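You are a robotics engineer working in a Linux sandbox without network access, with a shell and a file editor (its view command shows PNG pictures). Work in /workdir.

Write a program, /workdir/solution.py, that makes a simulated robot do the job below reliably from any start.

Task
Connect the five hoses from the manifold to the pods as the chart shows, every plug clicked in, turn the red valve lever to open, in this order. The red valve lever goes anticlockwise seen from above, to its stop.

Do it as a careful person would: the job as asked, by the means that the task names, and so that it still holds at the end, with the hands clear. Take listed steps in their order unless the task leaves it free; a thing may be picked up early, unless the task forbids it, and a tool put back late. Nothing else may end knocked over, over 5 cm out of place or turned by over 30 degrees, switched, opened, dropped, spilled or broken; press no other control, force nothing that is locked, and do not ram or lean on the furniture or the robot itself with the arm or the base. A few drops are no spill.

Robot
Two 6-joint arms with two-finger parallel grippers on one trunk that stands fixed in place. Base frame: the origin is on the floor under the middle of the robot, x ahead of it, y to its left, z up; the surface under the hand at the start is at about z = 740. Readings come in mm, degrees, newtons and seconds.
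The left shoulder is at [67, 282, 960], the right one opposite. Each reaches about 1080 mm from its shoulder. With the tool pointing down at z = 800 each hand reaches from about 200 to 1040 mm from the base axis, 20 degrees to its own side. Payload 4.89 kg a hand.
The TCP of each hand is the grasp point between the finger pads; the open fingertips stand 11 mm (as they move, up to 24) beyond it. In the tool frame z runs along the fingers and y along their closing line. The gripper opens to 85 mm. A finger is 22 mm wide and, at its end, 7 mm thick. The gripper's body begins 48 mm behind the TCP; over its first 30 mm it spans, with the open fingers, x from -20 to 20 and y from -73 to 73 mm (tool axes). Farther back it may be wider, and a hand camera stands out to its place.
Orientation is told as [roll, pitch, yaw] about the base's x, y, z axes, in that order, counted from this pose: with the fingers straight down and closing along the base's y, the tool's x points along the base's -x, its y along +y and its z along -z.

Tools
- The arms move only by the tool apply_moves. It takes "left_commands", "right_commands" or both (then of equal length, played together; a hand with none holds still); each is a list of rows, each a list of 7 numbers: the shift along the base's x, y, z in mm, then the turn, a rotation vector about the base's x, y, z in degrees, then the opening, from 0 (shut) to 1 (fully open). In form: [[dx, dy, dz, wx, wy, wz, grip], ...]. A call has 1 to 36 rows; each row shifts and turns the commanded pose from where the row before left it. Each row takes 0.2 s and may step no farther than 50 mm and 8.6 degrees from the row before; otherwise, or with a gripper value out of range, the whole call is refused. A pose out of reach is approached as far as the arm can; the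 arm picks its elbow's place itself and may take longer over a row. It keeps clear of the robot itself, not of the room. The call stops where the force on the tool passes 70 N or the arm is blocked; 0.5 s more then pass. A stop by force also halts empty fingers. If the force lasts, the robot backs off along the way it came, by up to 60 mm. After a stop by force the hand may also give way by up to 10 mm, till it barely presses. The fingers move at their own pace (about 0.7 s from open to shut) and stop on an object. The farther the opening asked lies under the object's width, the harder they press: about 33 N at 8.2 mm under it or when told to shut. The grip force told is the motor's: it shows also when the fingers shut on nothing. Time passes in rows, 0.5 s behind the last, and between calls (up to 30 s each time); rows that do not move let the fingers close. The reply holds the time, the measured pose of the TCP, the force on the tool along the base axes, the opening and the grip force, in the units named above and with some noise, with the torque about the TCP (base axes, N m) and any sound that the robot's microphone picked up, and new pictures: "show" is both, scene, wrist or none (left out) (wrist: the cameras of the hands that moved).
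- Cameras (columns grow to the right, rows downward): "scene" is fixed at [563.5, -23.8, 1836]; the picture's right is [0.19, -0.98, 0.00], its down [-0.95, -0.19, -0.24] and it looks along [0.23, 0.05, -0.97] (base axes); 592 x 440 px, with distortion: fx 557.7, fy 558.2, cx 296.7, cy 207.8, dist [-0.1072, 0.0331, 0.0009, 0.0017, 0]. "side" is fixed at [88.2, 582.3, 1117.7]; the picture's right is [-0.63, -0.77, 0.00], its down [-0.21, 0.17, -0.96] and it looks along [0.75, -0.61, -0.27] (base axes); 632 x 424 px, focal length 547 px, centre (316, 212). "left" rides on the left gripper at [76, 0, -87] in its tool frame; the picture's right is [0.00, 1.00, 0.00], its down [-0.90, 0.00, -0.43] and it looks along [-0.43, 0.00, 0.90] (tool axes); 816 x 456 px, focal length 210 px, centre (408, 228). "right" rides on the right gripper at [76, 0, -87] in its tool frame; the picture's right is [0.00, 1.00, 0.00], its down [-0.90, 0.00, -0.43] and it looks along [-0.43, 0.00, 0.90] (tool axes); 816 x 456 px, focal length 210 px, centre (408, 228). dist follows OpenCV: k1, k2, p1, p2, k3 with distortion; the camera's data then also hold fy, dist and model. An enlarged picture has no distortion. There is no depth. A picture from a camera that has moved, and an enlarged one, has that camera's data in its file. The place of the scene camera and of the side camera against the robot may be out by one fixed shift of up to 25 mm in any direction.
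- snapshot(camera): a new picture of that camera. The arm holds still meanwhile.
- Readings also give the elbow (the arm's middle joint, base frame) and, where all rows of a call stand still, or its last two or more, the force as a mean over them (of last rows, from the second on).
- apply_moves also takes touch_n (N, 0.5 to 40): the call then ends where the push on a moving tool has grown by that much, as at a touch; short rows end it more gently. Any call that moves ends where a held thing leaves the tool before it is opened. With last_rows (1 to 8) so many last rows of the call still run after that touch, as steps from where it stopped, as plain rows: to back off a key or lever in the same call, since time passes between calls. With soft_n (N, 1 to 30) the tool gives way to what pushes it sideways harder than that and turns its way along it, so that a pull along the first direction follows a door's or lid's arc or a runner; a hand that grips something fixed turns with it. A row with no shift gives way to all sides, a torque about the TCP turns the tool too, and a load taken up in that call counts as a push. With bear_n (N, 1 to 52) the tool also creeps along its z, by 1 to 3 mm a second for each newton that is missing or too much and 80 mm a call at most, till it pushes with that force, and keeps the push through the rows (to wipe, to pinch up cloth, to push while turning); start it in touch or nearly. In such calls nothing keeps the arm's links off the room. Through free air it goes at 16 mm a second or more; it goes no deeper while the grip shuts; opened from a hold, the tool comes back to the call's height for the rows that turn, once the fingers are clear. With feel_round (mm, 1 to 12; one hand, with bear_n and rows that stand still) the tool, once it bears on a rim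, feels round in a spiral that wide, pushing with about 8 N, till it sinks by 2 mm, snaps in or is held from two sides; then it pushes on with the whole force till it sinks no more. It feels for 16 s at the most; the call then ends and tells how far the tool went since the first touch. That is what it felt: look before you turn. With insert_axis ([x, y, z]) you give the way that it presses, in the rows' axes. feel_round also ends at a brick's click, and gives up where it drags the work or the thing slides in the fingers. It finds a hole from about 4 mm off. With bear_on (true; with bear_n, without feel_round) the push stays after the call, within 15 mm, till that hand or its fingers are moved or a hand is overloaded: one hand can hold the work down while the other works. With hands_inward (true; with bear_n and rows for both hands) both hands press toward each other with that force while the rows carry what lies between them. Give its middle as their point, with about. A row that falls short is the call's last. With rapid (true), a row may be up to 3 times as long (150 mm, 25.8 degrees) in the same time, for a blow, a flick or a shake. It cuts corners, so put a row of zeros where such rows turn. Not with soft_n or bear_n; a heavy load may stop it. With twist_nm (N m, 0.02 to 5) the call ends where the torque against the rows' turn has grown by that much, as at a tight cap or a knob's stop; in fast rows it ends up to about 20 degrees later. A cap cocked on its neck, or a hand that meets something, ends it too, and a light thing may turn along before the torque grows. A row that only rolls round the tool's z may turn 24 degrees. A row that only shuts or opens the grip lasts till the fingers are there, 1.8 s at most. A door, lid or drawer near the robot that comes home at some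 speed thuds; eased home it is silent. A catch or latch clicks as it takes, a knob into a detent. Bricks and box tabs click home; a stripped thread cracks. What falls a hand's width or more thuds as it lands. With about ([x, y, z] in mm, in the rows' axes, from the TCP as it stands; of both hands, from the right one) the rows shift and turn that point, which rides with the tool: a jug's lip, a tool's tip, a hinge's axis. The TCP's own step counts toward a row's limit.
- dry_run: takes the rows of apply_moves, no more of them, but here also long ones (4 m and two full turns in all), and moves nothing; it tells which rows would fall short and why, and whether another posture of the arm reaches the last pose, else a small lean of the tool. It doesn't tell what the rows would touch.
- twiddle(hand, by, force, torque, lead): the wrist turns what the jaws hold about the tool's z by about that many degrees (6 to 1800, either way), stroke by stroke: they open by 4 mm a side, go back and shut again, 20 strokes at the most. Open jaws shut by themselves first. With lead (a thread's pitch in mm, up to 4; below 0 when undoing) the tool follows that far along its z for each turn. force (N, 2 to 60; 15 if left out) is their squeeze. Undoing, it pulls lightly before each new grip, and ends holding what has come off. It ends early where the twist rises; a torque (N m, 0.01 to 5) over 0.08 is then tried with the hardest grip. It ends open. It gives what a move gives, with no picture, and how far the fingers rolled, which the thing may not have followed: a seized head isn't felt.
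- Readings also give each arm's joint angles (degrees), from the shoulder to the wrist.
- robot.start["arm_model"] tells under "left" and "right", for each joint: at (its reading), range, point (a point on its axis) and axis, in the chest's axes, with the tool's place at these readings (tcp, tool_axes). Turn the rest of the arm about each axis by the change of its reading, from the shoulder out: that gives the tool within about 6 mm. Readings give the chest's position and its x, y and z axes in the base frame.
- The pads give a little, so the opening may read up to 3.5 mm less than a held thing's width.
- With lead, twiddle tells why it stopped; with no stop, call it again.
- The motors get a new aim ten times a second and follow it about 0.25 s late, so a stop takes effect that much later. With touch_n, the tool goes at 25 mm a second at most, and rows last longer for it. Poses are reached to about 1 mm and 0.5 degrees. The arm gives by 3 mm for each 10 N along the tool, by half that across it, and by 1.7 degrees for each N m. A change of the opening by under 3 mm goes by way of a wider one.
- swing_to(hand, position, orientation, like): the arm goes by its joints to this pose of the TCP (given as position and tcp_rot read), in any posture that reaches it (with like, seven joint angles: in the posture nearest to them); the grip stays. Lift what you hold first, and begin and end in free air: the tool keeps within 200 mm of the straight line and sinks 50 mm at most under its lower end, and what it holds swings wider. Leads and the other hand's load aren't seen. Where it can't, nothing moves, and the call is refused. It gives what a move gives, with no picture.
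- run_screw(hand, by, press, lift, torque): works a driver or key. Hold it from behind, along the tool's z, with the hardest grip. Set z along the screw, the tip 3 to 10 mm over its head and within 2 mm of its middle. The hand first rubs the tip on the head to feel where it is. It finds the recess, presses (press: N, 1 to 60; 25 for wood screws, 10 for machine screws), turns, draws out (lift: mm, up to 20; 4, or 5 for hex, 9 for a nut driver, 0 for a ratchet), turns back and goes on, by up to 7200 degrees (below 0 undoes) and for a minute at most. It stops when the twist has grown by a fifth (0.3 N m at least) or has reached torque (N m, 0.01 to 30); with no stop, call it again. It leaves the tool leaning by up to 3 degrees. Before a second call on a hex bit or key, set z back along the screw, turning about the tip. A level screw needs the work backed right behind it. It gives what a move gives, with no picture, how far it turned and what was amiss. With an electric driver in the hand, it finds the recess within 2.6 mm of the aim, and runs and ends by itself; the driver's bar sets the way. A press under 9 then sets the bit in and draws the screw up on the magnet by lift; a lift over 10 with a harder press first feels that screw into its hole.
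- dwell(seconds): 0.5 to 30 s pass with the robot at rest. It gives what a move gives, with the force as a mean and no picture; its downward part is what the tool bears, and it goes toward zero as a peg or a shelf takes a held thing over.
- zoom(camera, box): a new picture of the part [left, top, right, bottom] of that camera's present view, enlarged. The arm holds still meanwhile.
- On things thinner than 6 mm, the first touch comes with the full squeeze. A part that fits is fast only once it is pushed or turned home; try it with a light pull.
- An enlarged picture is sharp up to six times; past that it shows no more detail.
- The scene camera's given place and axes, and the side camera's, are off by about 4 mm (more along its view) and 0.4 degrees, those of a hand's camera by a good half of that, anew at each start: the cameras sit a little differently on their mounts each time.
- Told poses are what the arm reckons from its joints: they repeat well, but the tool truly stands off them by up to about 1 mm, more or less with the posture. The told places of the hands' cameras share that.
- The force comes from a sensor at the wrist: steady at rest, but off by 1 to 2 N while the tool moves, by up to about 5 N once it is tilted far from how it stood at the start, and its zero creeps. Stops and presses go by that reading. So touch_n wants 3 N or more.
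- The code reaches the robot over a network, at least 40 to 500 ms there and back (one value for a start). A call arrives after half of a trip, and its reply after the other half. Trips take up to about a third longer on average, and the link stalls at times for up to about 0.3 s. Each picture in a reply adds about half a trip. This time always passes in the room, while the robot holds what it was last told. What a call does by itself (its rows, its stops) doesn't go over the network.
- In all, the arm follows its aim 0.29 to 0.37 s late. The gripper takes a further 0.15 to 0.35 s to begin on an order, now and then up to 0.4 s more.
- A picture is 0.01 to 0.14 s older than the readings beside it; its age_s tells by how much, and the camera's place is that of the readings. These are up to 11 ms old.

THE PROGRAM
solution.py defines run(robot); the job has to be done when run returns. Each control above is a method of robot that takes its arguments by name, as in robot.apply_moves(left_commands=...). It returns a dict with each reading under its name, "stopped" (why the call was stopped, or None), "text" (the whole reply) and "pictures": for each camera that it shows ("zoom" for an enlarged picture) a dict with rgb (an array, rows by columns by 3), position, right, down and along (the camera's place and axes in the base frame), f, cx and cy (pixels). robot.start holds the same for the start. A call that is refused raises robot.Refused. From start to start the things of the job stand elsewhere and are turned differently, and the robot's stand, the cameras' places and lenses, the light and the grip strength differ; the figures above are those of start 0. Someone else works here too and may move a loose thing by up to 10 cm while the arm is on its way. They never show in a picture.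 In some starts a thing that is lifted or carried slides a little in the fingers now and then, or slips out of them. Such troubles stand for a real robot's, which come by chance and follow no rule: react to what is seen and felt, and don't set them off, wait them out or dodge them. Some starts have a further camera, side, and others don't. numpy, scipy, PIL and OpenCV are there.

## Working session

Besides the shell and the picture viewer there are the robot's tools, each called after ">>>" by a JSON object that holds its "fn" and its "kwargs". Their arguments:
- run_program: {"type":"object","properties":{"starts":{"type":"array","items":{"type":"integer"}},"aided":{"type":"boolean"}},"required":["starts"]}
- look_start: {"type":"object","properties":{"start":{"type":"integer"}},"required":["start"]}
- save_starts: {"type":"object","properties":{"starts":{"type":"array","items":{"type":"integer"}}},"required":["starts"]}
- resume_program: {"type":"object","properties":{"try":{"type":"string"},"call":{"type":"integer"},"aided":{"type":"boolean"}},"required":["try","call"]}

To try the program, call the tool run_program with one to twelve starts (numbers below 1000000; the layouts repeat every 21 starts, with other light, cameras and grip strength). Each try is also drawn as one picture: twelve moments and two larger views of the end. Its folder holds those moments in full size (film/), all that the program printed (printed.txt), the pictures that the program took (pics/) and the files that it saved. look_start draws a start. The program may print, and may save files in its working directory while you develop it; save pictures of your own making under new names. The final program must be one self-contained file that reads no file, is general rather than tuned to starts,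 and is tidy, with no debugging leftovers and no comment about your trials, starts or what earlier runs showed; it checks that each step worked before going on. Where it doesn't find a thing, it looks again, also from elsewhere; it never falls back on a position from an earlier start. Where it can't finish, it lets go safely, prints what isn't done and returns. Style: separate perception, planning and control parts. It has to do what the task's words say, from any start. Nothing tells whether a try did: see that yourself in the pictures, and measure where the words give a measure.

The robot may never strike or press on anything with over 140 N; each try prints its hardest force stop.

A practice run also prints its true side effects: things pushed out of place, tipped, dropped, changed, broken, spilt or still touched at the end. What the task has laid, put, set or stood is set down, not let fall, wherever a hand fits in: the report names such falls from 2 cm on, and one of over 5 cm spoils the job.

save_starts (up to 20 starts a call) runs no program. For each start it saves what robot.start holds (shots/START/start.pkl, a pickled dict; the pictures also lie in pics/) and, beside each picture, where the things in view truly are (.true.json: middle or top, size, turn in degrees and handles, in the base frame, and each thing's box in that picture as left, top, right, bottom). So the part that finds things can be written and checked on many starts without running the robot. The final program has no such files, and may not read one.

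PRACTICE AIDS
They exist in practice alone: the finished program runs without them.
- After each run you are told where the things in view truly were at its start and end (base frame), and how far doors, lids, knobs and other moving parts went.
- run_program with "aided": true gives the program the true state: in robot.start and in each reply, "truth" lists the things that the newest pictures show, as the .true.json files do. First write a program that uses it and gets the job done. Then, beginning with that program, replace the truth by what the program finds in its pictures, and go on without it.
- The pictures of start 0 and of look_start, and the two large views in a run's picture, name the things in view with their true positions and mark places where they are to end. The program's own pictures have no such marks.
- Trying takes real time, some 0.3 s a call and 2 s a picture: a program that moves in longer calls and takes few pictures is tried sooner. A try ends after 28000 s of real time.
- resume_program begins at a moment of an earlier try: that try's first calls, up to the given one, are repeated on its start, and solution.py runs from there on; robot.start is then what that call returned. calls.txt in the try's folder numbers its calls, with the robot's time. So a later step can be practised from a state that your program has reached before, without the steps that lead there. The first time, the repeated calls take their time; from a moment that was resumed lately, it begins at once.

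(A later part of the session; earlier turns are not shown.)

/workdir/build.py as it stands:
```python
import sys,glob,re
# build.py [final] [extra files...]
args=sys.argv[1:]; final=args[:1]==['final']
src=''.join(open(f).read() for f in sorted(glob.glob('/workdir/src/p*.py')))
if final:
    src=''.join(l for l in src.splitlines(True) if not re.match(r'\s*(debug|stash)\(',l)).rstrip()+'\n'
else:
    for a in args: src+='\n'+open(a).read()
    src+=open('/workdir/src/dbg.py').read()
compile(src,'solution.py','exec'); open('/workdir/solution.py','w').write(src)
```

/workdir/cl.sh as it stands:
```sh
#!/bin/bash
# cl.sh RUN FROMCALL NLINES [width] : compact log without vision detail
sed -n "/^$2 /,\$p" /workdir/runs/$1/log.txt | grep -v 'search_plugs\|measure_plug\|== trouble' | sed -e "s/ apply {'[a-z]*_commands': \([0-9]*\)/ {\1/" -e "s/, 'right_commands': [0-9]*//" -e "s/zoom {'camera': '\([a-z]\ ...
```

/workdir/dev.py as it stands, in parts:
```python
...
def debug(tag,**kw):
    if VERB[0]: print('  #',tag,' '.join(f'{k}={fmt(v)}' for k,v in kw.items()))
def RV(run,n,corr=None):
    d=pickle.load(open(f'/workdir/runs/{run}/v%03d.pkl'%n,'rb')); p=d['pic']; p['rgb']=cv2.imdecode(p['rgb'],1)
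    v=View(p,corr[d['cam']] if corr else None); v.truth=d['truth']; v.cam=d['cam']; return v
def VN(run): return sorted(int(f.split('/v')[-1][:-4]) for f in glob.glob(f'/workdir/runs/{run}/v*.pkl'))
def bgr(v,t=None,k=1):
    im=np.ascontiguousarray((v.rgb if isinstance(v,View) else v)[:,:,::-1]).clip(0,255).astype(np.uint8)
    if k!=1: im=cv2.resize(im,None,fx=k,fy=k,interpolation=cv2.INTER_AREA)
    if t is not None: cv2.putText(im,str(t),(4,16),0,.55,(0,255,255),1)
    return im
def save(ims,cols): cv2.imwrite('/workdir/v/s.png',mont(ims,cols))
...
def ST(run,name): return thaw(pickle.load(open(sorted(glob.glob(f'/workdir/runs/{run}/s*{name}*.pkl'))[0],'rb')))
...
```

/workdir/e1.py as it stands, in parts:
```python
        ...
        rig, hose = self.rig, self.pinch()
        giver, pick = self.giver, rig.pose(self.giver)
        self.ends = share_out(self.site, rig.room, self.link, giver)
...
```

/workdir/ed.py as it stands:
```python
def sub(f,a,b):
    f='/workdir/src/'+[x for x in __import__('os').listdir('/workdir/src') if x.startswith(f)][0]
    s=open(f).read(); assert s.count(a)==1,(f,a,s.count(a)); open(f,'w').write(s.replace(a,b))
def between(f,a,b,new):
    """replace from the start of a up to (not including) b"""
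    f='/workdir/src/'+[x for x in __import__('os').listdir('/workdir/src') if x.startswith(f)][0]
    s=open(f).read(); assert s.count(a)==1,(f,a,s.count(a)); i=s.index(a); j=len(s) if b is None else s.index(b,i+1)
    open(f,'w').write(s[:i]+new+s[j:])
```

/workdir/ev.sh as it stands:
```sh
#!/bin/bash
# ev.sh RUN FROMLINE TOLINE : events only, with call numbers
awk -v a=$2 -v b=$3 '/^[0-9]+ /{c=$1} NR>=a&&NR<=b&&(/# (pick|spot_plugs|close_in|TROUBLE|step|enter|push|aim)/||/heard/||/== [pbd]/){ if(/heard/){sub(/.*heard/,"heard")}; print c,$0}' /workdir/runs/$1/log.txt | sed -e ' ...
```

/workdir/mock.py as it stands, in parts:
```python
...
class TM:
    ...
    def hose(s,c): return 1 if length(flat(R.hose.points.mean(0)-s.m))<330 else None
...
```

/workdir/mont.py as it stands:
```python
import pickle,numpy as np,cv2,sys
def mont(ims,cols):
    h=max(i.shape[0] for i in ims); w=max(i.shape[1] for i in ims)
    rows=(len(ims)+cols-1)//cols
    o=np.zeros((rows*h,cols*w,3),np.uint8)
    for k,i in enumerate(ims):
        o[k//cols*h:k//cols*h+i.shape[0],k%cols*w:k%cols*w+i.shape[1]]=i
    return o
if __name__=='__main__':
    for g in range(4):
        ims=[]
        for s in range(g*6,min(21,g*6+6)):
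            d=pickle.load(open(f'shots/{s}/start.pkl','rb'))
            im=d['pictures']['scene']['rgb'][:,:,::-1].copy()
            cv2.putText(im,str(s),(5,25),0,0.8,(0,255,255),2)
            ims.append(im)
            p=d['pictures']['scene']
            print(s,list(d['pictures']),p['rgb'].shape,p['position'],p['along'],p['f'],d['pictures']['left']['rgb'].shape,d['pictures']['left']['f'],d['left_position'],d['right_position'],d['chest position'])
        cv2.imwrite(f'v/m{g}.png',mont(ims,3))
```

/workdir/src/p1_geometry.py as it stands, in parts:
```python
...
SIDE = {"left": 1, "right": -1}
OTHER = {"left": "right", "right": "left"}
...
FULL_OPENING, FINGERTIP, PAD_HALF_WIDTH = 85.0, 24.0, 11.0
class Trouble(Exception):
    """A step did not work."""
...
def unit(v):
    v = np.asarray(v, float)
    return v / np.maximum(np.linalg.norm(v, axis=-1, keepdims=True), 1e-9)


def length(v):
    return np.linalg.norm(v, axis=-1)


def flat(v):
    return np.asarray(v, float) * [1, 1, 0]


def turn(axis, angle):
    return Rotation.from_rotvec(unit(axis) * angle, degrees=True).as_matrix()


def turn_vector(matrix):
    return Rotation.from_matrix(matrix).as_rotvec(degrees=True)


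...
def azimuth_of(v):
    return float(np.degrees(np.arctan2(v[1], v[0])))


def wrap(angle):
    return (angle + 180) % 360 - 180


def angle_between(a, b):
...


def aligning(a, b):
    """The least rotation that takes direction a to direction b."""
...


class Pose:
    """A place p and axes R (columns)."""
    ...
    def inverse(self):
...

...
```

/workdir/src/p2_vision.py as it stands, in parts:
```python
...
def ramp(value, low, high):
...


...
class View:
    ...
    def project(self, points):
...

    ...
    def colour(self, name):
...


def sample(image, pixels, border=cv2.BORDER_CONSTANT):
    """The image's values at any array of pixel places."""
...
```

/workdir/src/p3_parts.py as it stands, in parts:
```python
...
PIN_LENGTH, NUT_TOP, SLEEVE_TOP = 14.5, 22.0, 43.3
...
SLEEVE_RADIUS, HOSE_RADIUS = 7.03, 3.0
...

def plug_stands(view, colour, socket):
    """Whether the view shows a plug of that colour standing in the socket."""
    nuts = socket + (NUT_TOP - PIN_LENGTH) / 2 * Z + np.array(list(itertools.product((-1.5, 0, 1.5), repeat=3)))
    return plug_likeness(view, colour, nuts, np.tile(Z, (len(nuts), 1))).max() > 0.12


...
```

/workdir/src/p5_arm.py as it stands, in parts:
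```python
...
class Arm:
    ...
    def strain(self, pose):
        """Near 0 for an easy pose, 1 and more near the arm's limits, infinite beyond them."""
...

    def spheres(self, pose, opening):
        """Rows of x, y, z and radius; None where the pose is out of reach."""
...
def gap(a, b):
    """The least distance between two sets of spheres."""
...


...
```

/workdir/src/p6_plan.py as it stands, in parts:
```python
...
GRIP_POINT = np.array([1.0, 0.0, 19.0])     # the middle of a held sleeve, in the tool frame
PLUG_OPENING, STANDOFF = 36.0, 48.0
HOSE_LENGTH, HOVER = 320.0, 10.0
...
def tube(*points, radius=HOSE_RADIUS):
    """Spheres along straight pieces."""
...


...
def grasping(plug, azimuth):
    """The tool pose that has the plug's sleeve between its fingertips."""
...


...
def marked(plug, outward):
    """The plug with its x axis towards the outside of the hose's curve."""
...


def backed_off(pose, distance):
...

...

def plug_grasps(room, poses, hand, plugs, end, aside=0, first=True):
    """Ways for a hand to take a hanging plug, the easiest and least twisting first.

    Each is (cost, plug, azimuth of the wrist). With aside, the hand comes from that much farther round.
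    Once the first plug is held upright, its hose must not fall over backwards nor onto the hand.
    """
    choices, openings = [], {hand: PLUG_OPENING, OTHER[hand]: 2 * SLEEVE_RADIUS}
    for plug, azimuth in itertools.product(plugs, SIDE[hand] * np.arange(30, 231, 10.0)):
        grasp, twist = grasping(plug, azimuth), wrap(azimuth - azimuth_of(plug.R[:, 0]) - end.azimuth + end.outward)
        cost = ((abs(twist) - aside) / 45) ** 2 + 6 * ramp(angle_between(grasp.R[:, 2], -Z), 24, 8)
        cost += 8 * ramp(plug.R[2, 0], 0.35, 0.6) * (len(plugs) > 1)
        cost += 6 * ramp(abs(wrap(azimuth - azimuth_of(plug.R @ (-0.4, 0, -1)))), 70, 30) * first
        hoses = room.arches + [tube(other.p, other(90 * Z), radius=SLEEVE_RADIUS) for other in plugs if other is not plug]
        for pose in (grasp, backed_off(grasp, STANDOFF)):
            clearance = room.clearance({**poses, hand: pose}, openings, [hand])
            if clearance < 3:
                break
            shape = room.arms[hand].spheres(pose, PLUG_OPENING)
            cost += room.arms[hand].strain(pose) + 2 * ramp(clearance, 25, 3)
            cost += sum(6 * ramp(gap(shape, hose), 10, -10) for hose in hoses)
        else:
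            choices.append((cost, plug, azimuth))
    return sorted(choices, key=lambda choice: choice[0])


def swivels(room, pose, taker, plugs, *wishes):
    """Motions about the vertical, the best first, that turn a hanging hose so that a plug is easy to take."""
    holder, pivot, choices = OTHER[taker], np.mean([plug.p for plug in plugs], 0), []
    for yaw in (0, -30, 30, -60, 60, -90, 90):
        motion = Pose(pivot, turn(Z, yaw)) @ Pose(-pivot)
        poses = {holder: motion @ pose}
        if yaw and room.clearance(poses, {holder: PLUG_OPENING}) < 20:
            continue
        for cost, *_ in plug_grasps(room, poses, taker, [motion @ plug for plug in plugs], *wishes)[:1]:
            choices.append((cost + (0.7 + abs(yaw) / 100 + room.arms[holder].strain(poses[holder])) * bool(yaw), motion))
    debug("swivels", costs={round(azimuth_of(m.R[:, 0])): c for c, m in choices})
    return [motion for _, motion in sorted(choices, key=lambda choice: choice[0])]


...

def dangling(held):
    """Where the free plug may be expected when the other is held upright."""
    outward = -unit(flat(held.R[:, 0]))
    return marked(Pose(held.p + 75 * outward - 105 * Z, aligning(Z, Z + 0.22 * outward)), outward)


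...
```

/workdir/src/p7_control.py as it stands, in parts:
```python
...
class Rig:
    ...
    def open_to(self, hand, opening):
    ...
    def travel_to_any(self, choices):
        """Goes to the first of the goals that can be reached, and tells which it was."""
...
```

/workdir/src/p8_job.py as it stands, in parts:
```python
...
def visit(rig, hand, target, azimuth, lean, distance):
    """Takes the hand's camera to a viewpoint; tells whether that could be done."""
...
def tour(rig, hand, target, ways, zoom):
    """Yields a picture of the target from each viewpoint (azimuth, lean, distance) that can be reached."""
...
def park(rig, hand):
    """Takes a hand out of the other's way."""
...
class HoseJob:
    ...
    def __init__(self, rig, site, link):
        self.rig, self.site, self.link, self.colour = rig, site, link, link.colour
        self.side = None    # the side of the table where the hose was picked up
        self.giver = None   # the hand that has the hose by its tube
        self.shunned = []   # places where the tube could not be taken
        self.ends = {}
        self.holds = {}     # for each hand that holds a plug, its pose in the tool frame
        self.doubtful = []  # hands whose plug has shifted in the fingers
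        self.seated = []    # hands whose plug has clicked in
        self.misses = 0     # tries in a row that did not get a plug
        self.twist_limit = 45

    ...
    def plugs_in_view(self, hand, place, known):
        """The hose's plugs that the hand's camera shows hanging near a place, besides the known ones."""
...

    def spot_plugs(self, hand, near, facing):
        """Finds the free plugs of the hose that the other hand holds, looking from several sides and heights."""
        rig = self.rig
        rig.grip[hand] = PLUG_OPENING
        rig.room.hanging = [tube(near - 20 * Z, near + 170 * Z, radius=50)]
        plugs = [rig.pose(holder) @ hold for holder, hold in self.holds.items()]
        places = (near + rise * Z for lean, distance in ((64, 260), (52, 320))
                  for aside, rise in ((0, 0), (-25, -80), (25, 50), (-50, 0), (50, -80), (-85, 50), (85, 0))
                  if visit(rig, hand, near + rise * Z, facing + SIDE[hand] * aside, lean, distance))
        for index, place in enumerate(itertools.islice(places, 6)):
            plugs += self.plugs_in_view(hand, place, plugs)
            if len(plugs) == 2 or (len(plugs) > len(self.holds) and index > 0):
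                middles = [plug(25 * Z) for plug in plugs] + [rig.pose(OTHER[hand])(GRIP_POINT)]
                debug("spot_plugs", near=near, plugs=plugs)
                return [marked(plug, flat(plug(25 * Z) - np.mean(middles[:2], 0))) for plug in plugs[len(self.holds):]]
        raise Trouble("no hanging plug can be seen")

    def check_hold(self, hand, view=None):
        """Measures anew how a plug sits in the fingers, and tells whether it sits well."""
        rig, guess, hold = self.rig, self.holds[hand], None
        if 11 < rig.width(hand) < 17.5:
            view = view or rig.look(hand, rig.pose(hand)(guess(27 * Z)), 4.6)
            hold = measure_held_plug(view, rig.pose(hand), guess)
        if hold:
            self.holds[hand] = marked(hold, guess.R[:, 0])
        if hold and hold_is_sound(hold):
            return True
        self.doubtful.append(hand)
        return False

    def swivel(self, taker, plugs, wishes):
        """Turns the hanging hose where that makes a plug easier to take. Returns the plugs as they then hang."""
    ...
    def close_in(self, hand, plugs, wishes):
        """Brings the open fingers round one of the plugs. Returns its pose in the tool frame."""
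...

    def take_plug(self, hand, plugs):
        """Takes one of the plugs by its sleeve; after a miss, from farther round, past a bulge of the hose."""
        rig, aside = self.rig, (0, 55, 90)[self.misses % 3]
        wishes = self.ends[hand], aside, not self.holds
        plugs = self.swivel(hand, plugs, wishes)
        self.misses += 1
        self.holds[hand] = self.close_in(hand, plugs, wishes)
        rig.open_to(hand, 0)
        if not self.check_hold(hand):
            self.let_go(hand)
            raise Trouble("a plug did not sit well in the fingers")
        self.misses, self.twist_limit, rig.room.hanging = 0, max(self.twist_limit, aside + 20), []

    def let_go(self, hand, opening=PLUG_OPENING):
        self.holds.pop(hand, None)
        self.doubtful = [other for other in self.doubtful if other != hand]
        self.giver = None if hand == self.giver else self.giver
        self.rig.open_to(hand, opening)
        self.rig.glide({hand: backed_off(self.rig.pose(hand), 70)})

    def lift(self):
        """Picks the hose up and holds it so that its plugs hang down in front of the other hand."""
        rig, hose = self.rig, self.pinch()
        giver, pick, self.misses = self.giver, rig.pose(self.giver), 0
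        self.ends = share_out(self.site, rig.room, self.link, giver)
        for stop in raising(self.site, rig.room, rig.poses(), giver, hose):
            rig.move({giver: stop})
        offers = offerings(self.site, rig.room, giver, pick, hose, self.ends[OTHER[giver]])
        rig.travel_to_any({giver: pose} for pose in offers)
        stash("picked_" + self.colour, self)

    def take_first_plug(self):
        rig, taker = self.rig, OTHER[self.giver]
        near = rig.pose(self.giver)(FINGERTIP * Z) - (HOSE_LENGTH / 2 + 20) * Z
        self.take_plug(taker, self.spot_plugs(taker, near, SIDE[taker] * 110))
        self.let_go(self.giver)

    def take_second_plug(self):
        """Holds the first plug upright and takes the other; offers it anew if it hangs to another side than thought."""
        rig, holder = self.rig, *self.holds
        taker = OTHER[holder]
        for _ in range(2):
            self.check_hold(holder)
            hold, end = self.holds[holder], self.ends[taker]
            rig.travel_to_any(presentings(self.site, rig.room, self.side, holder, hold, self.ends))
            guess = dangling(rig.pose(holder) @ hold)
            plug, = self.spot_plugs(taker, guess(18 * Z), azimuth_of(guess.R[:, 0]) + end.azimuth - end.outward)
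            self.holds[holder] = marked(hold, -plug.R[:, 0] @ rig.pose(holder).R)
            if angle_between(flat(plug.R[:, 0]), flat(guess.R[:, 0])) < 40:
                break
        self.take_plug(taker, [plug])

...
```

View /workdir/v/s.png

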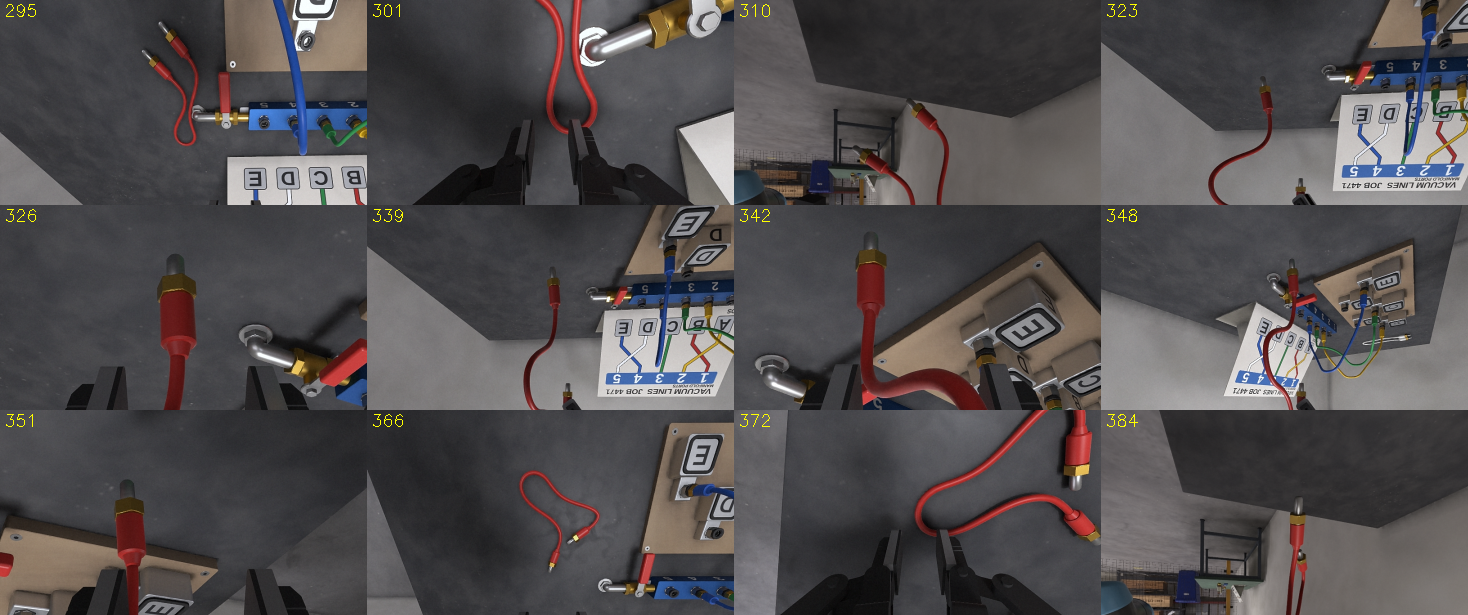

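```bash
cd /workdir && cat src/p5_arm.py; sed -n 1,110p src/p2_vision.py
```

```text
# ======================================================================================
# Planning: the arms, what is in their way, and routes
# ======================================================================================


class Arm:
    """One arm's kinematics, and its shape as a set of spheres."""

    def __init__(self, hand, model, chest):
        points, axes = np.array(model["point"]), np.array(model["axis"])
        self.side = SIDE[hand]
        self.base = points[0] + chest
        self.upper = length(np.cross(points[3] - points[1], axes[1]))
        self.fore = length(np.cross(points[4] - points[3], axes[1]))
        self.offset = abs((points[5] - points[0]) @ axes[1])
        self.link = abs((points[6] - points[5]) @ axes[5])
        self.tool = abs((model["tcp"] - points[5]) @ axes[6])
        self.limits = np.delete(np.array(model["range"]), 2, 0)
        self.limits[2, 0], self.limits[4] = 12, (10, 170)

    def wrist(self, pose):
        """The arm's swing, the pitch and direction of the link before the wrist, and the tool's roll against it."""
        reach, pointing = pose(-self.tool * Z) - self.base, pose.R[:, 2]
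        swing = azimuth_of(reach) + self.side * np.degrees(np.arcsin(min(self.offset / length(reach[:2]), 0.5)))
        pitch = np.arctan2(-pointing @ heading(swing), -pointing[2])
        link = heading(swing) * np.cos(pitch) - Z * np.sin(pitch)
        return swing, pitch, link, -self.side * np.arctan2(link @ pose.R[:, 1], -link @ pose.R[:, 0])

    def posture(self, pose):
        """The joint angles and the places of the joints for a pose of the tool, or None."""
        wrist, pointing = pose(-self.tool * Z), pose.R[:, 2]
        reach = wrist - self.base
        if length(reach[:2]) < 2 * self.offset:
            return None
        swing, pitch, link, roll = self.wrist(pose)
        out, across = heading(swing), heading(swing + 90)
        far, high = (reach - self.link * link) @ out, reach[2] - self.link * link[2]
        cosine = (far ** 2 + high ** 2 - self.upper ** 2 - self.fore ** 2) / (2 * self.upper * self.fore)
        if abs(cosine) > 1:
            return None
        bend = np.arccos(cosine)
        lift = np.arctan2(far, high) - np.arctan2(self.fore * np.sin(bend), self.upper + self.fore * cosine)
        angles = np.append(-self.side * swing, np.degrees(
            [lift, bend, lift + bend - pitch, np.arccos(np.clip(-self.side * pointing @ across, -1, 1)), roll]))
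        if np.any(angles < self.limits[:, 0] + 4) or np.any(angles > self.limits[:, 1] - 4):
            return None
        inward = -self.side * self.offset * across
        elbow = self.base + self.upper * (out * np.sin(lift) + Z * np.cos(lift))
        knee = wrist - self.link * link
        return angles, np.array([self.base + inward, elbow + inward, elbow, knee - inward, knee, wrist])

    def strain(self, pose):
        """Near 0 for an easy pose, 1 and more near the arm's limits, infinite beyond them."""
        posture = self.posture(pose)
        if posture is None:
            return np.inf
        room = np.minimum(posture[0] - self.limits[:, 0], self.limits[:, 1] - posture[0])
        return float(np.sum(np.exp(-(room - 4) / 12)))

    def spheres(self, pose, opening):
        """Rows of x, y, z and radius; None where the pose is out of reach."""
        posture = self.posture(pose)
        if posture is None:
            return None
        joints, hand, counts = posture[1], hand_spheres(opening), (5, 1, 6, 1, 1)
        links = np.concatenate([segment(a, b, count)[0] for a, b, count in zip(joints, joints[1:], counts)])
        return np.vstack([np.c_[pose(hand[:, :3]), hand[:, 3]], np.c_[joints, (68, 103, 68, 68, 68, 68)],
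                          np.c_[links, np.repeat((82, 56, 56, 56, 56), counts)]])

    def attitude(self, pose):
        """The tool's tilt (a rotation vector) and its yaw, counted on as far as the wrist can roll."""
        swing, _, _, roll = self.wrist(pose)
        tilt, rolled = aligning(-Z, pose.R[:, 2]), swing + self.side * np.degrees(roll)
        return np.append(turn_vector(tilt), rolled + wrap(azimuth_of(-(tilt.T @ pose.R)[:, 0]) - rolled))

    def between(self, a, b, shares):
        """Tool poses those shares of the way from a to b."""
        first = self.attitude(a)
        attitudes = first + np.outer(shares, self.attitude(b) - first)
        turns = (Rotation.from_rotvec(attitudes[:, :3], degrees=True)
                 * Rotation.from_rotvec(attitudes[:, 3:] * Z, degrees=True)).as_matrix()
        return [Pose(a.p + (b.p - a.p) * share, R @ TOOL_DOWN) for share, R in zip(shares, turns)]

    def extent(self, a, b):
        """How far the tool goes and turns from a to b."""
        way = self.between(a, b, np.linspace(0, 1, 5))
        return length(b.p - a.p), 4 * max(length(turn_vector(r.R @ q.R.T)) for q, r in zip(way, way[1:]))


def hand_spheres(opening):
    """The gripper and its camera in the tool frame: rows of x, y, z and radius."""
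    half = opening / 2
    finger = [(x, half + 4, z, 5.5) for x in (-6, 6) for z in (18, 9, 0, -9)]
    finger += [(0, half + 13, -20, 13), (0, half / 2 + 30, -36, 18), (0, half / 4 + 44, -58, 18), (0, 18, -64, 21)]
    body = [(0, 0, z, 40) for z in (-110, -140, -170, -200)] + [(82, 0, -99, 22), (55, 0, -115, 12)]
    return np.array(finger + [(x, -y, z, r) for x, y, z, r in finger] + body, float)


def gap(a, b):
    """The least distance between two sets of spheres."""
    return float(np.min(length(a[:, None, :3] - b[:, :3]) - a[:, None, 3] - b[:, 3]))


@dataclass
class Box:
    pose: Pose
    low: tuple
    high: tuple
    colours: tuple = ()     # the hoses' colours that the thing itself shows

    def distance(self, points):
        local = self.pose.inverse()(points)
        beyond = np.maximum(np.array(self.low) - local, local - np.array(self.high))
        return length(np.maximum(beyond, 0)) + np.minimum(beyond.max(-1), 0)

    def corners(self):
        return self.pose(list(itertools.product(*zip(self.low, self.high))))


@dataclass
class Room:
    """The arms and what they have to keep off: solid things, connected hoses and a hanging one."""
    arms: dict
    solids: list = field(default_factory=list)
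    arches: list = field(default_factory=list)
    hanging: list = field(default_factory=list)

    def clearance(self, poses, openings, moving=None):
        """The least gap between the arms, and between the moving arms and anything solid."""
        shapes = {hand: self.arms[hand].spheres(pose, openings[hand]) for hand, pose in poses.items()}
        moving = moving or list(poses)
        if any(shapes[hand] is None for hand in moving):
            return -np.inf
        known = [shape for shape in shapes.values() if shape is not None]
        gaps = [gap(*known) - 8] if len(known) == 2 else []
        for shape in (shapes[hand] for hand in moving):
            gaps.append(np.min(shape[:, 2] - shape[:, 3]) - TABLE_Z)
            gaps += [np.min(box.distance(shape[:, :3]) - shape[:, 3]) for box in self.solids]
        return float(min(gaps))

    def hose_clearance(self, hand, pose, opening):
        shape = self.arms[hand].spheres(pose, opening)
        if shape is None or not self.arches + self.hanging:
            return np.inf
        return gap(shape, np.vstack(self.arches + self.hanging))


def leaning(azimuth, lean):
    """Tool axes with the wrist leaning towards the azimuth and the camera on the underside."""
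    return turn(Z, azimuth - 180) @ turn(Y, -lean) @ TOOL_DOWN


def way_is_free(room, stops, openings, moving, margin):
    """Whether the arms keep the margins (from solid things, from hoses) all along the stops."""
    for here, there in zip(stops, stops[1:]):
        far, turned = np.max([room.arms[hand].extent(here[hand], there[hand]) for hand in moving], 0)
        shares = np.linspace(0, 1, int(max(far / 25, turned / 8)) + 2)[1:]
        for step in zip(*(room.arms[hand].between(here[hand], there[hand], shares) for hand in HANDS)):
            poses = dict(zip(HANDS, step))
            if room.clearance(poses, openings, moving) < margin[0]:
                return False
            if any(room.hose_clearance(hand, poses[hand], openings[hand]) < margin[1] for hand in moving):
                return False
    return True


def plan_route(room, now, goals, openings):
    """Stops (a pose for each hand) that lead to the goals without touching anything."""
    end, moving = {**now, **goals}, list(goals)
    if room.clearance(end, openings, moving) < -5:
        raise NoWay("a pose is out of reach or blocked")
    margin = (min(12, max(room.clearance(now, openings, moving), -20) - 2, room.clearance(end, openings, moving) - 2),
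              min(20, *(room.hose_clearance(h, at[h], openings[h]) - 3 for h in moving for at in (now, end))))

    def via(poses, height, back):
        return {hand: Pose([pose.p[0] - back, pose.p[1] + back * SIDE[hand], max(pose.p[2], height)], pose.R)
                if hand in goals else pose for hand, pose in poses.items()}

    top = max(poses[hand].p[2] for hand in moving for poses in (now, end))
    routes = [[end]]
    for height, back in itertools.product((top, TABLE_Z + 280, TABLE_Z + 380), (0, 70, 140)):
        first, last = via(now, height, back), via(end, height, back)
        routes += [[first, end], [last, end], [first, last, end]]
    for stops in routes:
        if way_is_free(room, [now] + stops, openings, moving, margin):
            return [{hand: stop[hand] for hand in moving} for stop in stops]
    raise NoWay("no free way to a pose")


# ======================================================================================
# Perception: pictures, colours and outline fitting
# ======================================================================================

COLOURS = ("red", "yellow", "green", "blue", "white")
# name: middle hue, half width of the hue, least saturation
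HUES = {"red": (1, 14, 0.45), "yellow": (44, 14, 0.55), "green": (130, 35, 0.33),
        "blue": (218, 24, 0.42), "brass": (40, 17, 0.52)}


def ramp(value, low, high):
    return np.clip((value - low) / (high - low), 0, 1)


def colour_map(rgb, name):
    """How well each pixel fits the named colour, from 0 to 1."""
    hue, sat, val = cv2.split(cv2.cvtColor(np.asarray(rgb, np.float32), cv2.COLOR_RGB2HSV))
    if name == "white":
        return ramp(sat, 0.32, 0.22) * ramp(val, 55, 85)
    middle, half, least = HUES[name]
    return (ramp(np.abs(wrap(hue - middle)), half + 4, half - 2)
            * ramp(sat, least - 0.06, least + 0.06) * ramp(val, 16, 32))


class View:
    """An undistorted picture and the pose of its camera (right, down, along)."""

    def __init__(self, picture, correction=None):
        self.rgb = np.asarray(picture["rgb"], np.float32)
        u, _, vt = np.linalg.svd(np.stack([picture[k] for k in ("right", "down", "along")], 1))
        self.told = Pose(picture["position"], u @ vt)
        self.pose = self.told @ (correction or Pose())
        self.f = float(picture["f"])
        self.centre = np.array([picture["cx"], picture["cy"]], float) - 0.5
        self.size = np.array(self.rgb.shape[1::-1])
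        self.smooth = cv2.GaussianBlur(self.rgb, (0, 0), 0.8)
        self._maps = {}

    def project(self, points):
        local = (np.asarray(points, float) - self.pose.p) @ self.pose.R
        return self.centre + self.f * local[..., :2] / np.maximum(local[..., 2:], 1.0)

    def ray(self, pixel):
        return unit(self.pose.R @ np.append((np.asarray(pixel) - self.centre) / self.f, 1.0))

    def scale(self, point):
        """Pixels to the millimetre at that point."""
        return self.f / max((point - self.pose.p) @ self.pose.R[:, 2], 1.0)

    def shows(self, points, margin=0):
        pixels = self.project(points)
        return np.all((pixels >= margin) & (pixels <= self.size - 1 - margin), -1)

    def shows_past_fingers(self, points):
        return self.shows(points) & (self.project(points)[..., 1] < self.centre[1] + 0.1 * self.f)

    def colour(self, name):
        if name not in self._maps:
            self._maps[name] = colour_map(self.smooth, name)
        return self._maps[name]


def sample(image, pixels, border=cv2.BORDER_CONSTANT):
    """The image's values at any array of pixel places."""
    places = np.asarray(pixels, np.float32).reshape(-1, 2)
    count, width = len(places), 256
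    places = np.pad(places, ((0, -count % width), (0, 0))).reshape(-1, width, 2)
    values = cv2.remap(image, places, None, cv2.INTER_LINEAR, borderMode=border)
    return values.reshape(-1, *image.shape[2:])[:count].reshape(np.shape(pixels)[:-1] + image.shape[2:])


class Plan:
    """A flat grid (rows along its x, columns along its y) onto which views are redrawn square-on."""

    def __init__(self, pose, half_x, half_y, step):
        self.step, self.pose = step, pose @ Pose([-half_x, -half_y, 0])
        self.shape = int(2 * half_x / step) + 1, int(2 * half_y / step) + 1
        self.points = self.place(np.moveaxis(np.indices(self.shape), 0, -1))

    def place(self, cells):
        return self.pose(np.asarray(cells, float) @ np.eye(3)[:2] * self.step)

    def cell(self, points):
        return self.pose.inverse()(points)[..., :2] / self.step

    def draw(self, view, image):
        return sample(image, view.project(self.points))

    def mask(self, view, colour):
        return self.draw(view, view.colour(colour)) > 0.5

    def read(self, image, points):
        return sample(image.astype(np.float32), self.cell(points)[..., ::-1], cv2.BORDER_REPLICATE)

    def best(self, scores):
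        return self.points[np.unravel_index(scores.argmax(), scores.shape)]

    def depth(self, mask):
        """How far each cell lies inside the mask, in mm."""
        return cv2.distanceTransform(mask.astype(np.uint8), cv2.DIST_L2, cv2.DIST_MASK_PRECISE) * self.step

    def grown(self, mask, by):
        return self.depth(~mask) <= by

    def opened(self, mask, radius):
        return self.grown(self.depth(mask) > radius, radius)

    def closed(self, mask, radius):
        return self.depth(self.grown(mask, radius)) > radius
```

```bash
cd /workdir && ./cl.sh 032_start98 382 16 200; cat res.py; ls runs/032_start98/s*.pkl | head -20 | xargs -n1 basename | tr '\n' ' '
```

```text
382 t864.1 {23} R [730.3,-199.9,1119.9] [-77.6,-12.9,122.8] w5.6 
  == picked_red
  # step twists={} doubtful=[] giver=right
383 t869.4 {21} L [705.5,-69.8,1078.3] [-0.1,-64.0,-69.9] w36.4 
384 zl
385 zl
386 zl
387 t875.5 {7} L [759.0,-61.8,998.1] [-0.4,-64.0,-94.6] w36.4 
388 zl
  # spot_plugs near=[ 749.38 -186.24  934.88] plugs=[[ 738.6 -122.8  950.8]^[ 0.21 -0.61  0.76]]
  # swivels costs={}
  # TROUBLE what=none of the poses can be reached
  # step twists={} doubtful=[] giver=right
389 t878.7 {7} L [705.8,-70.2,1078.0] [0.4,-64.0,-70.4] w36.4 
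390 zl
391 zl
# res.py RUN STASHNAME 'code'  -> builds a solution that resumes from a stash; prints the call number
import sys,glob,base64,subprocess,re
run,name,code=sys.argv[1:4]
f=sorted(glob.glob(f'/workdir/runs/{run}/s*{name}*.pkl'))[0]
body='\n'.join('    '+l for l in code.strip('\n').splitlines())
open('/workdir/xr.py','w').write(f'''
def run(robot):
    import base64,pickle
    S=thaw(pickle.loads(base64.b64decode({base64.b64encode(open(f,'rb').read())!r})))
    job=S[0]; rig=job if isinstance(job,Rig) else job.rig
    rig.robot=robot; rig.reading=robot.start
    _N[0]={int(re.search(r"/s(\\d+)_".replace("\\\\","\\"),f).group(1))}
{body}
''')
subprocess.run(['python3','/workdir/build.py','/workdir/xr.py']); print(f)
s073_known.pkl s096_picked_green.pkl s129_trouble_green.pkl s146_both_green.pkl s164_done_green.pkl s184_picked_yellow.pkl s210_both_yellow.pkl s227_done_yellow.pkl s248_picked_blue.pkl s270_both_blue.pkl s289_done_blue.pkl s308_picked_red.pkl s335_trouble_red.pkl s344_trouble_red.pkl s353_trouble_red.pkl s382_picked_red.pkl s388_trouble_red.pkl s394_trouble_red.pkl s401_trouble_red.pkl s424_trouble_red.pkl 
```

```bash
cd /workdir && cp -r src src_032 && python3 - <<'EOF'
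from ed import *
sub('p3','''def plug_stands(view, colour, socket):''','''def tube_likeness(view, colour, points, tangents):
    """For many guesses: how much the picture looks like a hose that runs there."""
    side = 2 * HOSE_RADIUS * unit(np.cross(tangents, view.pose.p - points))
    middle, *beside = (sample(view.smooth, view.project(points + share * side)) for share in (0, -1, 1))
    contrast = ramp(length(beside - middle).min(0), 6, 40)
    return sample(view.colour(colour), view.project(points)) * (0.3 + 0.7 * contrast)


def trace_lead(views, colour, plug):
    """The course of the hose next to a plug, in the plug's frame, from views taken from different sides."""
    rng, step = np.random.default_rng(0), 7.0
    courses, scores = plug([[SLEEVE_TOP * Z, (SLEEVE_TOP + step) * Z]]), np.zeros(1)
    for _ in range(18):
        parents = rng.integers(len(courses), size=3000)
        last, bend = courses[parents, -1], rng.normal(0, 0.25, (len(parents), 3))
        ahead = unit(unit(last - courses[parents, -2]) + bend)
        points = last + step * ahead
        scores = scores[parents] + sum(tube_likeness(view, colour, points, ahead) for view in views) - length(bend) ** 2
        best = np.argsort(-scores)[:150]
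        courses, scores = np.concatenate([courses[parents], points[:, None]], 1)[best], scores[best]
    return plug.inverse()(courses[0])


def plug_stands(view, colour, socket):''')
between('p6','def plug_grasps(','def swivels(','''def plug_grasps(room, poses, hand, plugs, end, leads=(), first=True):
    """Ways for a hand to take a hanging plug, the easiest and least twisting first.

    Each is (cost, plug, azimuth of the wrist). The leads, where known, are the course of the hose at each plug.
    Once the first plug is held upright, its hose must not fall over backwards nor onto the hand.
    """
    choices, openings = [], {hand: PLUG_OPENING, OTHER[hand]: 2 * SLEEVE_RADIUS}
    known = room.arches + [np.c_[plug(lead), np.linspace(1, 4, len(lead)) * HOSE_RADIUS] for plug, lead in zip(plugs, leads)]
    for plug, azimuth in itertools.product(plugs, SIDE[hand] * np.arange(30, 231, 10.0)):
        grasp, twist = grasping(plug, azimuth), wrap(azimuth - azimuth_of(plug.R[:, 0]) - end.azimuth + end.outward)
        cost = (twist / 45) ** 2 + 6 * ramp(angle_between(grasp.R[:, 2], -Z), 24, 8)
        cost += 8 * ramp(plug.R[2, 0], 0.35, 0.6) * (len(plugs) > 1)
        cost += 6 * ramp(abs(wrap(azimuth - azimuth_of(plug.R @ (-0.4, 0, -1)))), 70, 30) * first
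        hoses = known + [tube(other.p, other(90 * Z), radius=SLEEVE_RADIUS) for other in plugs if other is not plug]
        for pose in (grasp, backed_off(grasp, STANDOFF)):
            clearance = room.clearance({**poses, hand: pose}, openings, [hand])
            if clearance < 3:
                break
            shape = room.arms[hand].spheres(pose, PLUG_OPENING)
            cost += room.arms[hand].strain(pose) + 2 * ramp(clearance, 25, 3)
            cost += sum(6 * ramp(gap(shape, hose), 10, -10) for hose in hoses)
        else:
            choices.append((cost, plug, azimuth))
    return sorted(choices, key=lambda choice: choice[0])


''')
between('p8','    def take_plug(self, hand, plugs):','    def let_go(','''    def trace_leads(self, hand, plugs):
        """Looks from several sides how the hose runs on from each plug."""
        facing = azimuth_of(-self.rig.pose(hand).R[:, 2])
        ways = [(facing + aside, 58, 300) for aside in (0, 45, -45, 85, -85)]
        views = list(itertools.islice(tour(self.rig, hand, np.mean([plug(90 * Z) for plug in plugs], 0), ways, 2), 3))
        return [trace_lead(views, self.colour, plug) for plug in plugs if len(views) > 1]

    def take_plug(self, hand, plugs):
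        """Takes one of the plugs by its sleeve; after a miss, by a way that keeps off any bulge of the hose."""
        rig, leads = self.rig, self.trace_leads(hand, plugs) if self.missed else []
        debug("leads", leads=[lead[::4] for lead in leads])
        wishes, self.missed = (self.ends[hand], leads, not self.holds), True
        self.holds[hand] = self.close_in(hand, self.swivel(hand, plugs, wishes), wishes)
        rig.open_to(hand, 0)
        if not self.check_hold(hand):
            self.let_go(hand)
            raise Trouble("a plug did not sit well in the fingers")
        self.missed, rig.room.hanging = bool(leads), []
        if leads:
            self.twist_limit = max(self.twist_limit, abs(self.ends[hand].twist(self.holds[hand])) + 20)

''')
sub('p8',"        self.misses = 0     # tries in a row that did not get a plug\n","        self.missed = False # whether a try to take a plug has failed\n")
sub('p8',"giver, pick, self.misses = self.giver, rig.pose(self.giver), 0","giver, pick = self.giver, rig.pose(self.giver)")
EOF
python3 - <<'EOF'
from dev import *
import time
run='032_start98'
rig,site,links=ST(run,'known')
vs=[RV(run,n,rig.correction) for n in (384,388)]
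plug=Pose([738.6,-122.8,950.8],aligning(Z,unit([.21,-.61,.76])))
t=time.time(); L=plug(trace_lead(vs,'red',plug)); print(time.time()-t)
ims=[]
for v in vs:
    im=bgr(v)
    for q in v.project(L): cv2.circle(im,(int(q[0]),int(q[1])),2,(0,255,0),-1)
    ims.append(cv2.resize(im,None,fx=.7,fy=.7))
save(ims,2)
EOF
```

```text
0.12815546989440918
```

View /workdir/v/s.png

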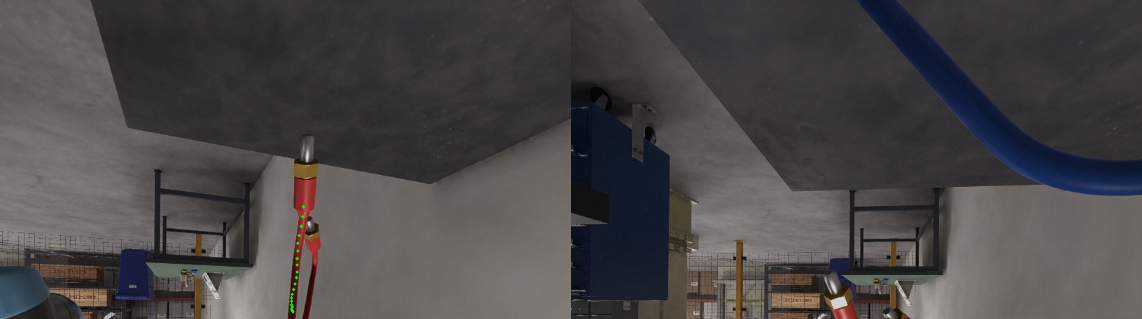

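```bash
cd /workdir && python3 - <<'EOF'
from ed import *
sub('p6','def plug_grasps(room, poses, hand, plugs, end, leads=(), first=True):','def plug_grasps(room, poses, hand, plugs, end, aside=0, leads=(), first=True):')
sub('p6','''    Each is (cost, plug, azimuth of the wrist). The leads, where known, are the course of the hose at each plug.
''','''    Each is (cost, plug, azimuth of the wrist). With aside, the hand comes from that much farther round.
    The leads, where known, are the course of the hose at each plug.
''')
sub('p6','cost = (twist / 45) ** 2','cost = ((abs(twist) - aside) / 45) ** 2')
between('p8','    def take_plug(self, hand, plugs):','    def let_go(','''    def take_plug(self, hand, plugs):
        """Takes one of the plugs by its sleeve; after a miss, from another side and clear of any bulge of the hose."""
        rig, leads = self.rig, self.trace_leads(hand, plugs) if self.misses else []
        debug("leads", leads=[lead[::6].round().tolist() for lead in leads])
        wishes = self.ends[hand], (0, 25, 60)[self.misses % 3], leads, not self.holds
        self.misses += 1
        self.holds[hand] = self.close_in(hand, self.swivel(hand, plugs, wishes), wishes)
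        rig.open_to(hand, 0)
        if not self.check_hold(hand):
            self.let_go(hand)
            raise Trouble("a plug did not sit well in the fingers")
        if self.misses > 1:
            self.twist_limit = max(self.twist_limit, abs(self.ends[hand].twist(self.holds[hand])) + 20)
        self.misses, rig.room.hanging = 0, []

''')
sub('p8',"        self.missed = False # whether a try to take a plug has failed\n","        self.misses = 0     # tries in a row that did not get a plug\n")
sub('p8',"giver, pick = self.giver, rig.pose(self.giver)","giver, pick, self.misses = self.giver, rig.pose(self.giver), 0")
between('p8','    def spot_plugs(','    def check_hold(','''    def spot_plugs(self, hand, near, facing):
        """Finds the free plugs of the hose that the other hand holds, looking from several sides and heights."""
        rig, free, looks = self.rig, [], 0
        rig.grip[hand] = PLUG_OPENING
        rig.room.hanging = [tube(near - 20 * Z, near + 170 * Z, radius=50)]
        held = [rig.pose(holder) @ hold for holder, hold in self.holds.items()]
        sides = (0, 0), (-25, -80), (25, 50), (-50, 0), (50, -80), (-85, 50), (85, 0)
        for (lean, distance), (aside, rise) in itertools.product(((64, 260), (52, 320)), sides):
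            place = near + (0 if free else rise) * Z
            if looks < 6 and visit(rig, hand, place, facing + SIDE[hand] * aside, lean, distance):
                free, looks = free + self.plugs_in_view(hand, place, held + free), looks + 1
                if len(held + free) == 2 or (free and looks > 1):
                    middles = [plug(25 * Z) for plug in held + free] + [rig.pose(OTHER[hand])(GRIP_POINT)]
                    debug("spot_plugs", near=near, plugs=held + free)
                    return [marked(plug, flat(plug(25 * Z) - np.mean(middles[:2], 0))) for plug in free]
        raise Trouble("no hanging plug can be seen")

''')
between('p8','    def take_first_plug(self):','    def take_second_plug(','''    def take_first_plug(self):
        """Takes a plug of the hose that hangs by its tube; tips the hose upright where no hand gets at one."""
        rig, giver, taker = self.rig, self.giver, OTHER[self.giver]
        near = rig.pose(giver)(FINGERTIP * Z) - (HOSE_LENGTH / 2 + 20) * Z
        plugs = self.spot_plugs(taker, near, SIDE[taker] * 110)
        slant = min((plug.R[:, 2] for plug in plugs), key=lambda axis: -axis[2]) @ rig.pose(giver).R
        try:
            self.take_plug(taker, plugs)
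        except NoWay:
            park(rig, taker)
            rig.room.hanging = []
            rig.travel_to_any({giver: pose} for pose in rightings(rig.pose(giver), slant))
            raise
        self.let_go(giver)

''')
sub('p6','''def dangling(held):''','''def rightings(pose, slant):
    """Yields poses with the fingertips in place that bring a direction of the tool frame nearer to upright."""
    tipping = turn_vector(aligning(pose.R @ slant, Z))
    for share, yaw in itertools.product((1, 0.5), (0, -30, 30, -60, 60)):
        R = turn(Z, yaw) @ turn(tipping, share * length(tipping)) @ pose.R
        yield Pose(pose(FINGERTIP * Z) - R @ (FINGERTIP * Z), R)


def dangling(held):''')
sub('p8','min((plug.R[:, 2] for plug in plugs), key=lambda axis: -axis[2])','max((plug.R[:, 2] for plug in plugs), key=lambda axis: axis[2])')
EOF
python3 res.py 032_start98 picked_red '
print(job.connect())
'; cat src/dbg.py | head -48
```

```text
/workdir/runs/032_start98/s308_picked_red.pkl

# ---- development wrapper ----
import pickle as _pk, time as _tm, traceback as _tb
def fmt(v):
    if isinstance(v,Pose): return '%s^%s'%(np.round(v.p,1),np.round(v.R[:,2],2))
    if isinstance(v,(float,np.floating)): return '%.2f'%v
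    if isinstance(v,np.ndarray): return str(np.round(v,2))
    if isinstance(v,(list,tuple)): return '['+', '.join(fmt(x) for x in v)+']'
    if isinstance(v,dict): return '{'+', '.join(f'{k}:{fmt(x)}' for k,x in v.items())+'}'
    return str(v)
np.set_printoptions(suppress=True,linewidth=200)
def _log(s):
    with open('log.txt','a') as f: f.write(s+'\n')
def debug(tag,**kw): _log('  # %s %s'%(tag,' '.join(f'{k}={fmt(v)}' for k,v in kw.items())))
_N=[0]
def freeze(o):
    if type(o).__name__ in ('Pose','Box','Room','Arm','Site','Link','End','Rig','Job','View','HoseJob'): return ('@',type(o).__name__,{k:freeze(v) for k,v in vars(o).items() if k not in ('robot','rgb','smooth','_maps')})
    if isinstance(o,dict): return {k:freeze(v) for k,v in o.items() if k not in ('pictures','text','truth')}
    if isinstance(o,(list,tuple)): return [freeze(v) for v in o]
    return o
def thaw(o):
    if isinstance(o,tuple):
        x=object.__new__(globals()[o[1]]); vars(x).update(thaw(o[2])); return x
    if isinstance(o,dict): return {k:thaw(v) for k,v in o.items()}
    if isinstance(o,list): return [thaw(v) for v in o]
    return o
def stash(name,*obj): _pk.dump(freeze(obj),open('s%03d_%s.pkl'%(_N[0],name),'wb')); _log('  == '+name)
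class _Proxy:
    def __init__(s,r): s._r=r; s.start=r.start; s.Refused=r.Refused
    def __getattr__(s,name):
        def call(**kw):
            rep=getattr(s._r,name)(**kw); _N[0]+=1
            if name in('zoom','snapshot'):
                p=dict(list(rep['pictures'].values())[0]); p['rgb']=cv2.imencode('.png',p['rgb'])[1]
                _pk.dump(dict(pic=p,cam=kw['camera'],truth=rep.get('truth')),open('v%03d.pkl'%_N[0],'wb'))
                _log('%d %s %s'%(_N[0],name,kw))
            else:
                hs=[h for h in HANDS if h+'_commands' in kw] or HANDS
                extra=[l for l in rep['text'].splitlines() if not l.startswith(('left_','right_','chest','time','truth','left joints','right joints'))]
                _log('%d t%.1f %s %s %s %s'%(_N[0],rep['time'],name[:5],{k:(len(v) if 'comm' in k else v) for k,v in kw.items()},' | '.join('%s %s %s F%s w%s/%s'%(h[0].upper(),rep[h+'_position'],rep[h+'_tcp_rot'],rep[h+'_contact_force'],rep[h+'_width'],rep[h+'_grasp_force']) for h in hs),' ; '.join(extra)[:260]))
            return rep
        return call
_run=run
def run(robot):
    t=_tm.time()
    try: _run(_Proxy(robot))
    except Exception as e: _log(_tb.format_exc()); print('CRASH',[f.name for f in _tb.extract_tb(e.__traceback__)][2:],repr(e))
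    finally: print('real %.0f s cpu %.0f s'%(_tm.time()-t,_tm.process_time()))
```

>>> {"fn": "resume_program", "kwargs": {"try": "032_start98", "call": 308}}

```text
start 98: the program ran to its end; ended at 828 s after 63 calls; force stops 0; side effects: none; picture: runs/033_start98/film.png
truly, at the start (base frame, mm): red hose middle [892.0, -146.0, 744.0]; red hose plug middle [786.0, -141.0, 747.0], turned -51.0 degrees; red hose plug middle [814.0, -174.0, 747.0], turned -50.0 degrees; yellow hose middle [877.0, 456.0, 744.0]; yellow hose plug middle [770.0, 447.0, 747.0], turned -74.0 degrees; yellow hose plug middle [783.0, 405.0, 747.0], turned -74.0 degrees; green hose middle [743.0, -191.0, 744.0]; green hose plug middle [637.0, -171.0, 747.0], turned -63.0 degrees; green hose plug middle [658.0, -210.0, 747.0], turned -62.0 degrees; blue hose middle [762.0, 357.0, 744.0]; blue hose plug middle [656.0, 371.0, 747.0], turned -86.0 degrees; blue hose plug middle [660.0, 327.0, 747.0], turned -86.0 degrees; white hose middle [781.0, 529.0, 744.0]; white hose plug middle [675.0, 546.0, 747.0], turned -87.0 degrees; white hose plug middle [677.0, 502.0, 747.0], turned -87.0 degrees; red valve lever middle [856.0, -70.0, 785.0], turned to 0.0 degrees (shut 0.0, open 90.0)
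truly, at the end (base frame, mm): red hose middle [817.0, 205.0, 879.0]; red hose plug middle [900.0, 203.0, 795.0], turned -171.0 degrees; red hose plug middle [790.0, 164.0, 793.0], turned 101.0 degrees; yellow hose middle [821.0, 198.0, 887.0]; yellow hose plug middle [900.0, 152.0, 795.0], turned 180.0 degrees; yellow hose plug middle [729.0, 228.0, 793.0], turned 165.0 degrees; green hose middle [809.0, 128.0, 827.0]; green hose plug middle [901.0, 99.0, 795.0], turned -174.0 degrees; green hose plug middle [728.0, 99.0, 793.0], turned 120.0 degrees; blue hose middle [817.0, 0.0, 890.0]; blue hose plug middle [899.0, 46.0, 796.0], turned 170.0 degrees; blue hose plug middle [729.0, -28.0, 794.0], turned -153.0 degrees; white hose middle [781.0, 529.0, 744.0]; white hose plug middle [675.0, 546.0, 747.0], turned -87.0 degrees; white hose plug middle [677.0, 502.0, 747.0], turned -87.0 degrees; red valve lever middle [856.0, -70.0, 785.0], turned to 0.0 degrees (shut 0.0, open 90.0)
truly, parts that move: red valve lever turns from 0 (shut) to 90 (open) degrees: 0 at the start, 0 to 0 on the way, 0 at the end
red hose: a plug did not sit well in the fingers
True
real 175 s cpu 14 s
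```

```bash
cd /workdir && ./ev.sh 033_start98 1 400 150; grep -n leads runs/033_start98/log.txt | cut -c1-200; python3 - <<'EOF'
from dev import *
run='033_start98'
print(VN(run))
EOF
```

```text
step twists={} giver=right
312spot_plugs plugs=[[ 732 -179 937]^[0.61 0.33 0.72], [ 672 -192 995]^[0.74 0.36 0.57]]
313close_in azimuth=110 twist=40
319step twists={left:33}
324spot_plugs plugs=[[ 793 -187 990]^[-0. -0.01 1. ], [ 740 -241 853]^[0.15 0.17 0.97]]
325close_in azimuth=-150 twist=3.71
333!a plug did not sit well in the fingers
333step twists={left:3.40}
338spot_plugs plugs=[[ 733 -187 990]^[ 0. -0. 1.], [ 663 -208 847]^[0.21 0.07 0.98]]
345close_in azimuth=-80 twist=103
349step twists={left:3.18, right:103}
349 == both_red
354aim collar=[900 204 786] socket=[900 203 786]
356enter depth=4.11
357aim collar=[790 164 785] socket=[790 164 785]
360enter depth=9.38
361 heard: snap ; stopped in row 11 (left hand): the force on the tool changed by as much as was asked; the commanded pose now lies on the row's line,
361push clicked=True depth=13
363push clicked=False depth=9.81
364push clicked=False depth=9.79
365push clicked=False depth=10
366push clicked=False depth=11
367 heard: snap ; stopped in row 11 (right hand): the force on the tool changed by as much as was asked; the commanded pose now lies on the row's line
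367push clicked=True depth=18
371 == done_red
26:  # leads leads=[]
50:  # leads leads=[]
87:  # leads leads=[[[0.00, 0.00, 43.00], [7.00, 2.00, 84.00], [44.00, 4.00, 103.00], [84.00, -1.00, 113.00]]]
[310, 311, 312, 314, 317, 320, 323, 324, 326, 328, 329, 334, 337, 338, 340, 342, 344, 346, 349, 354, 357]
```

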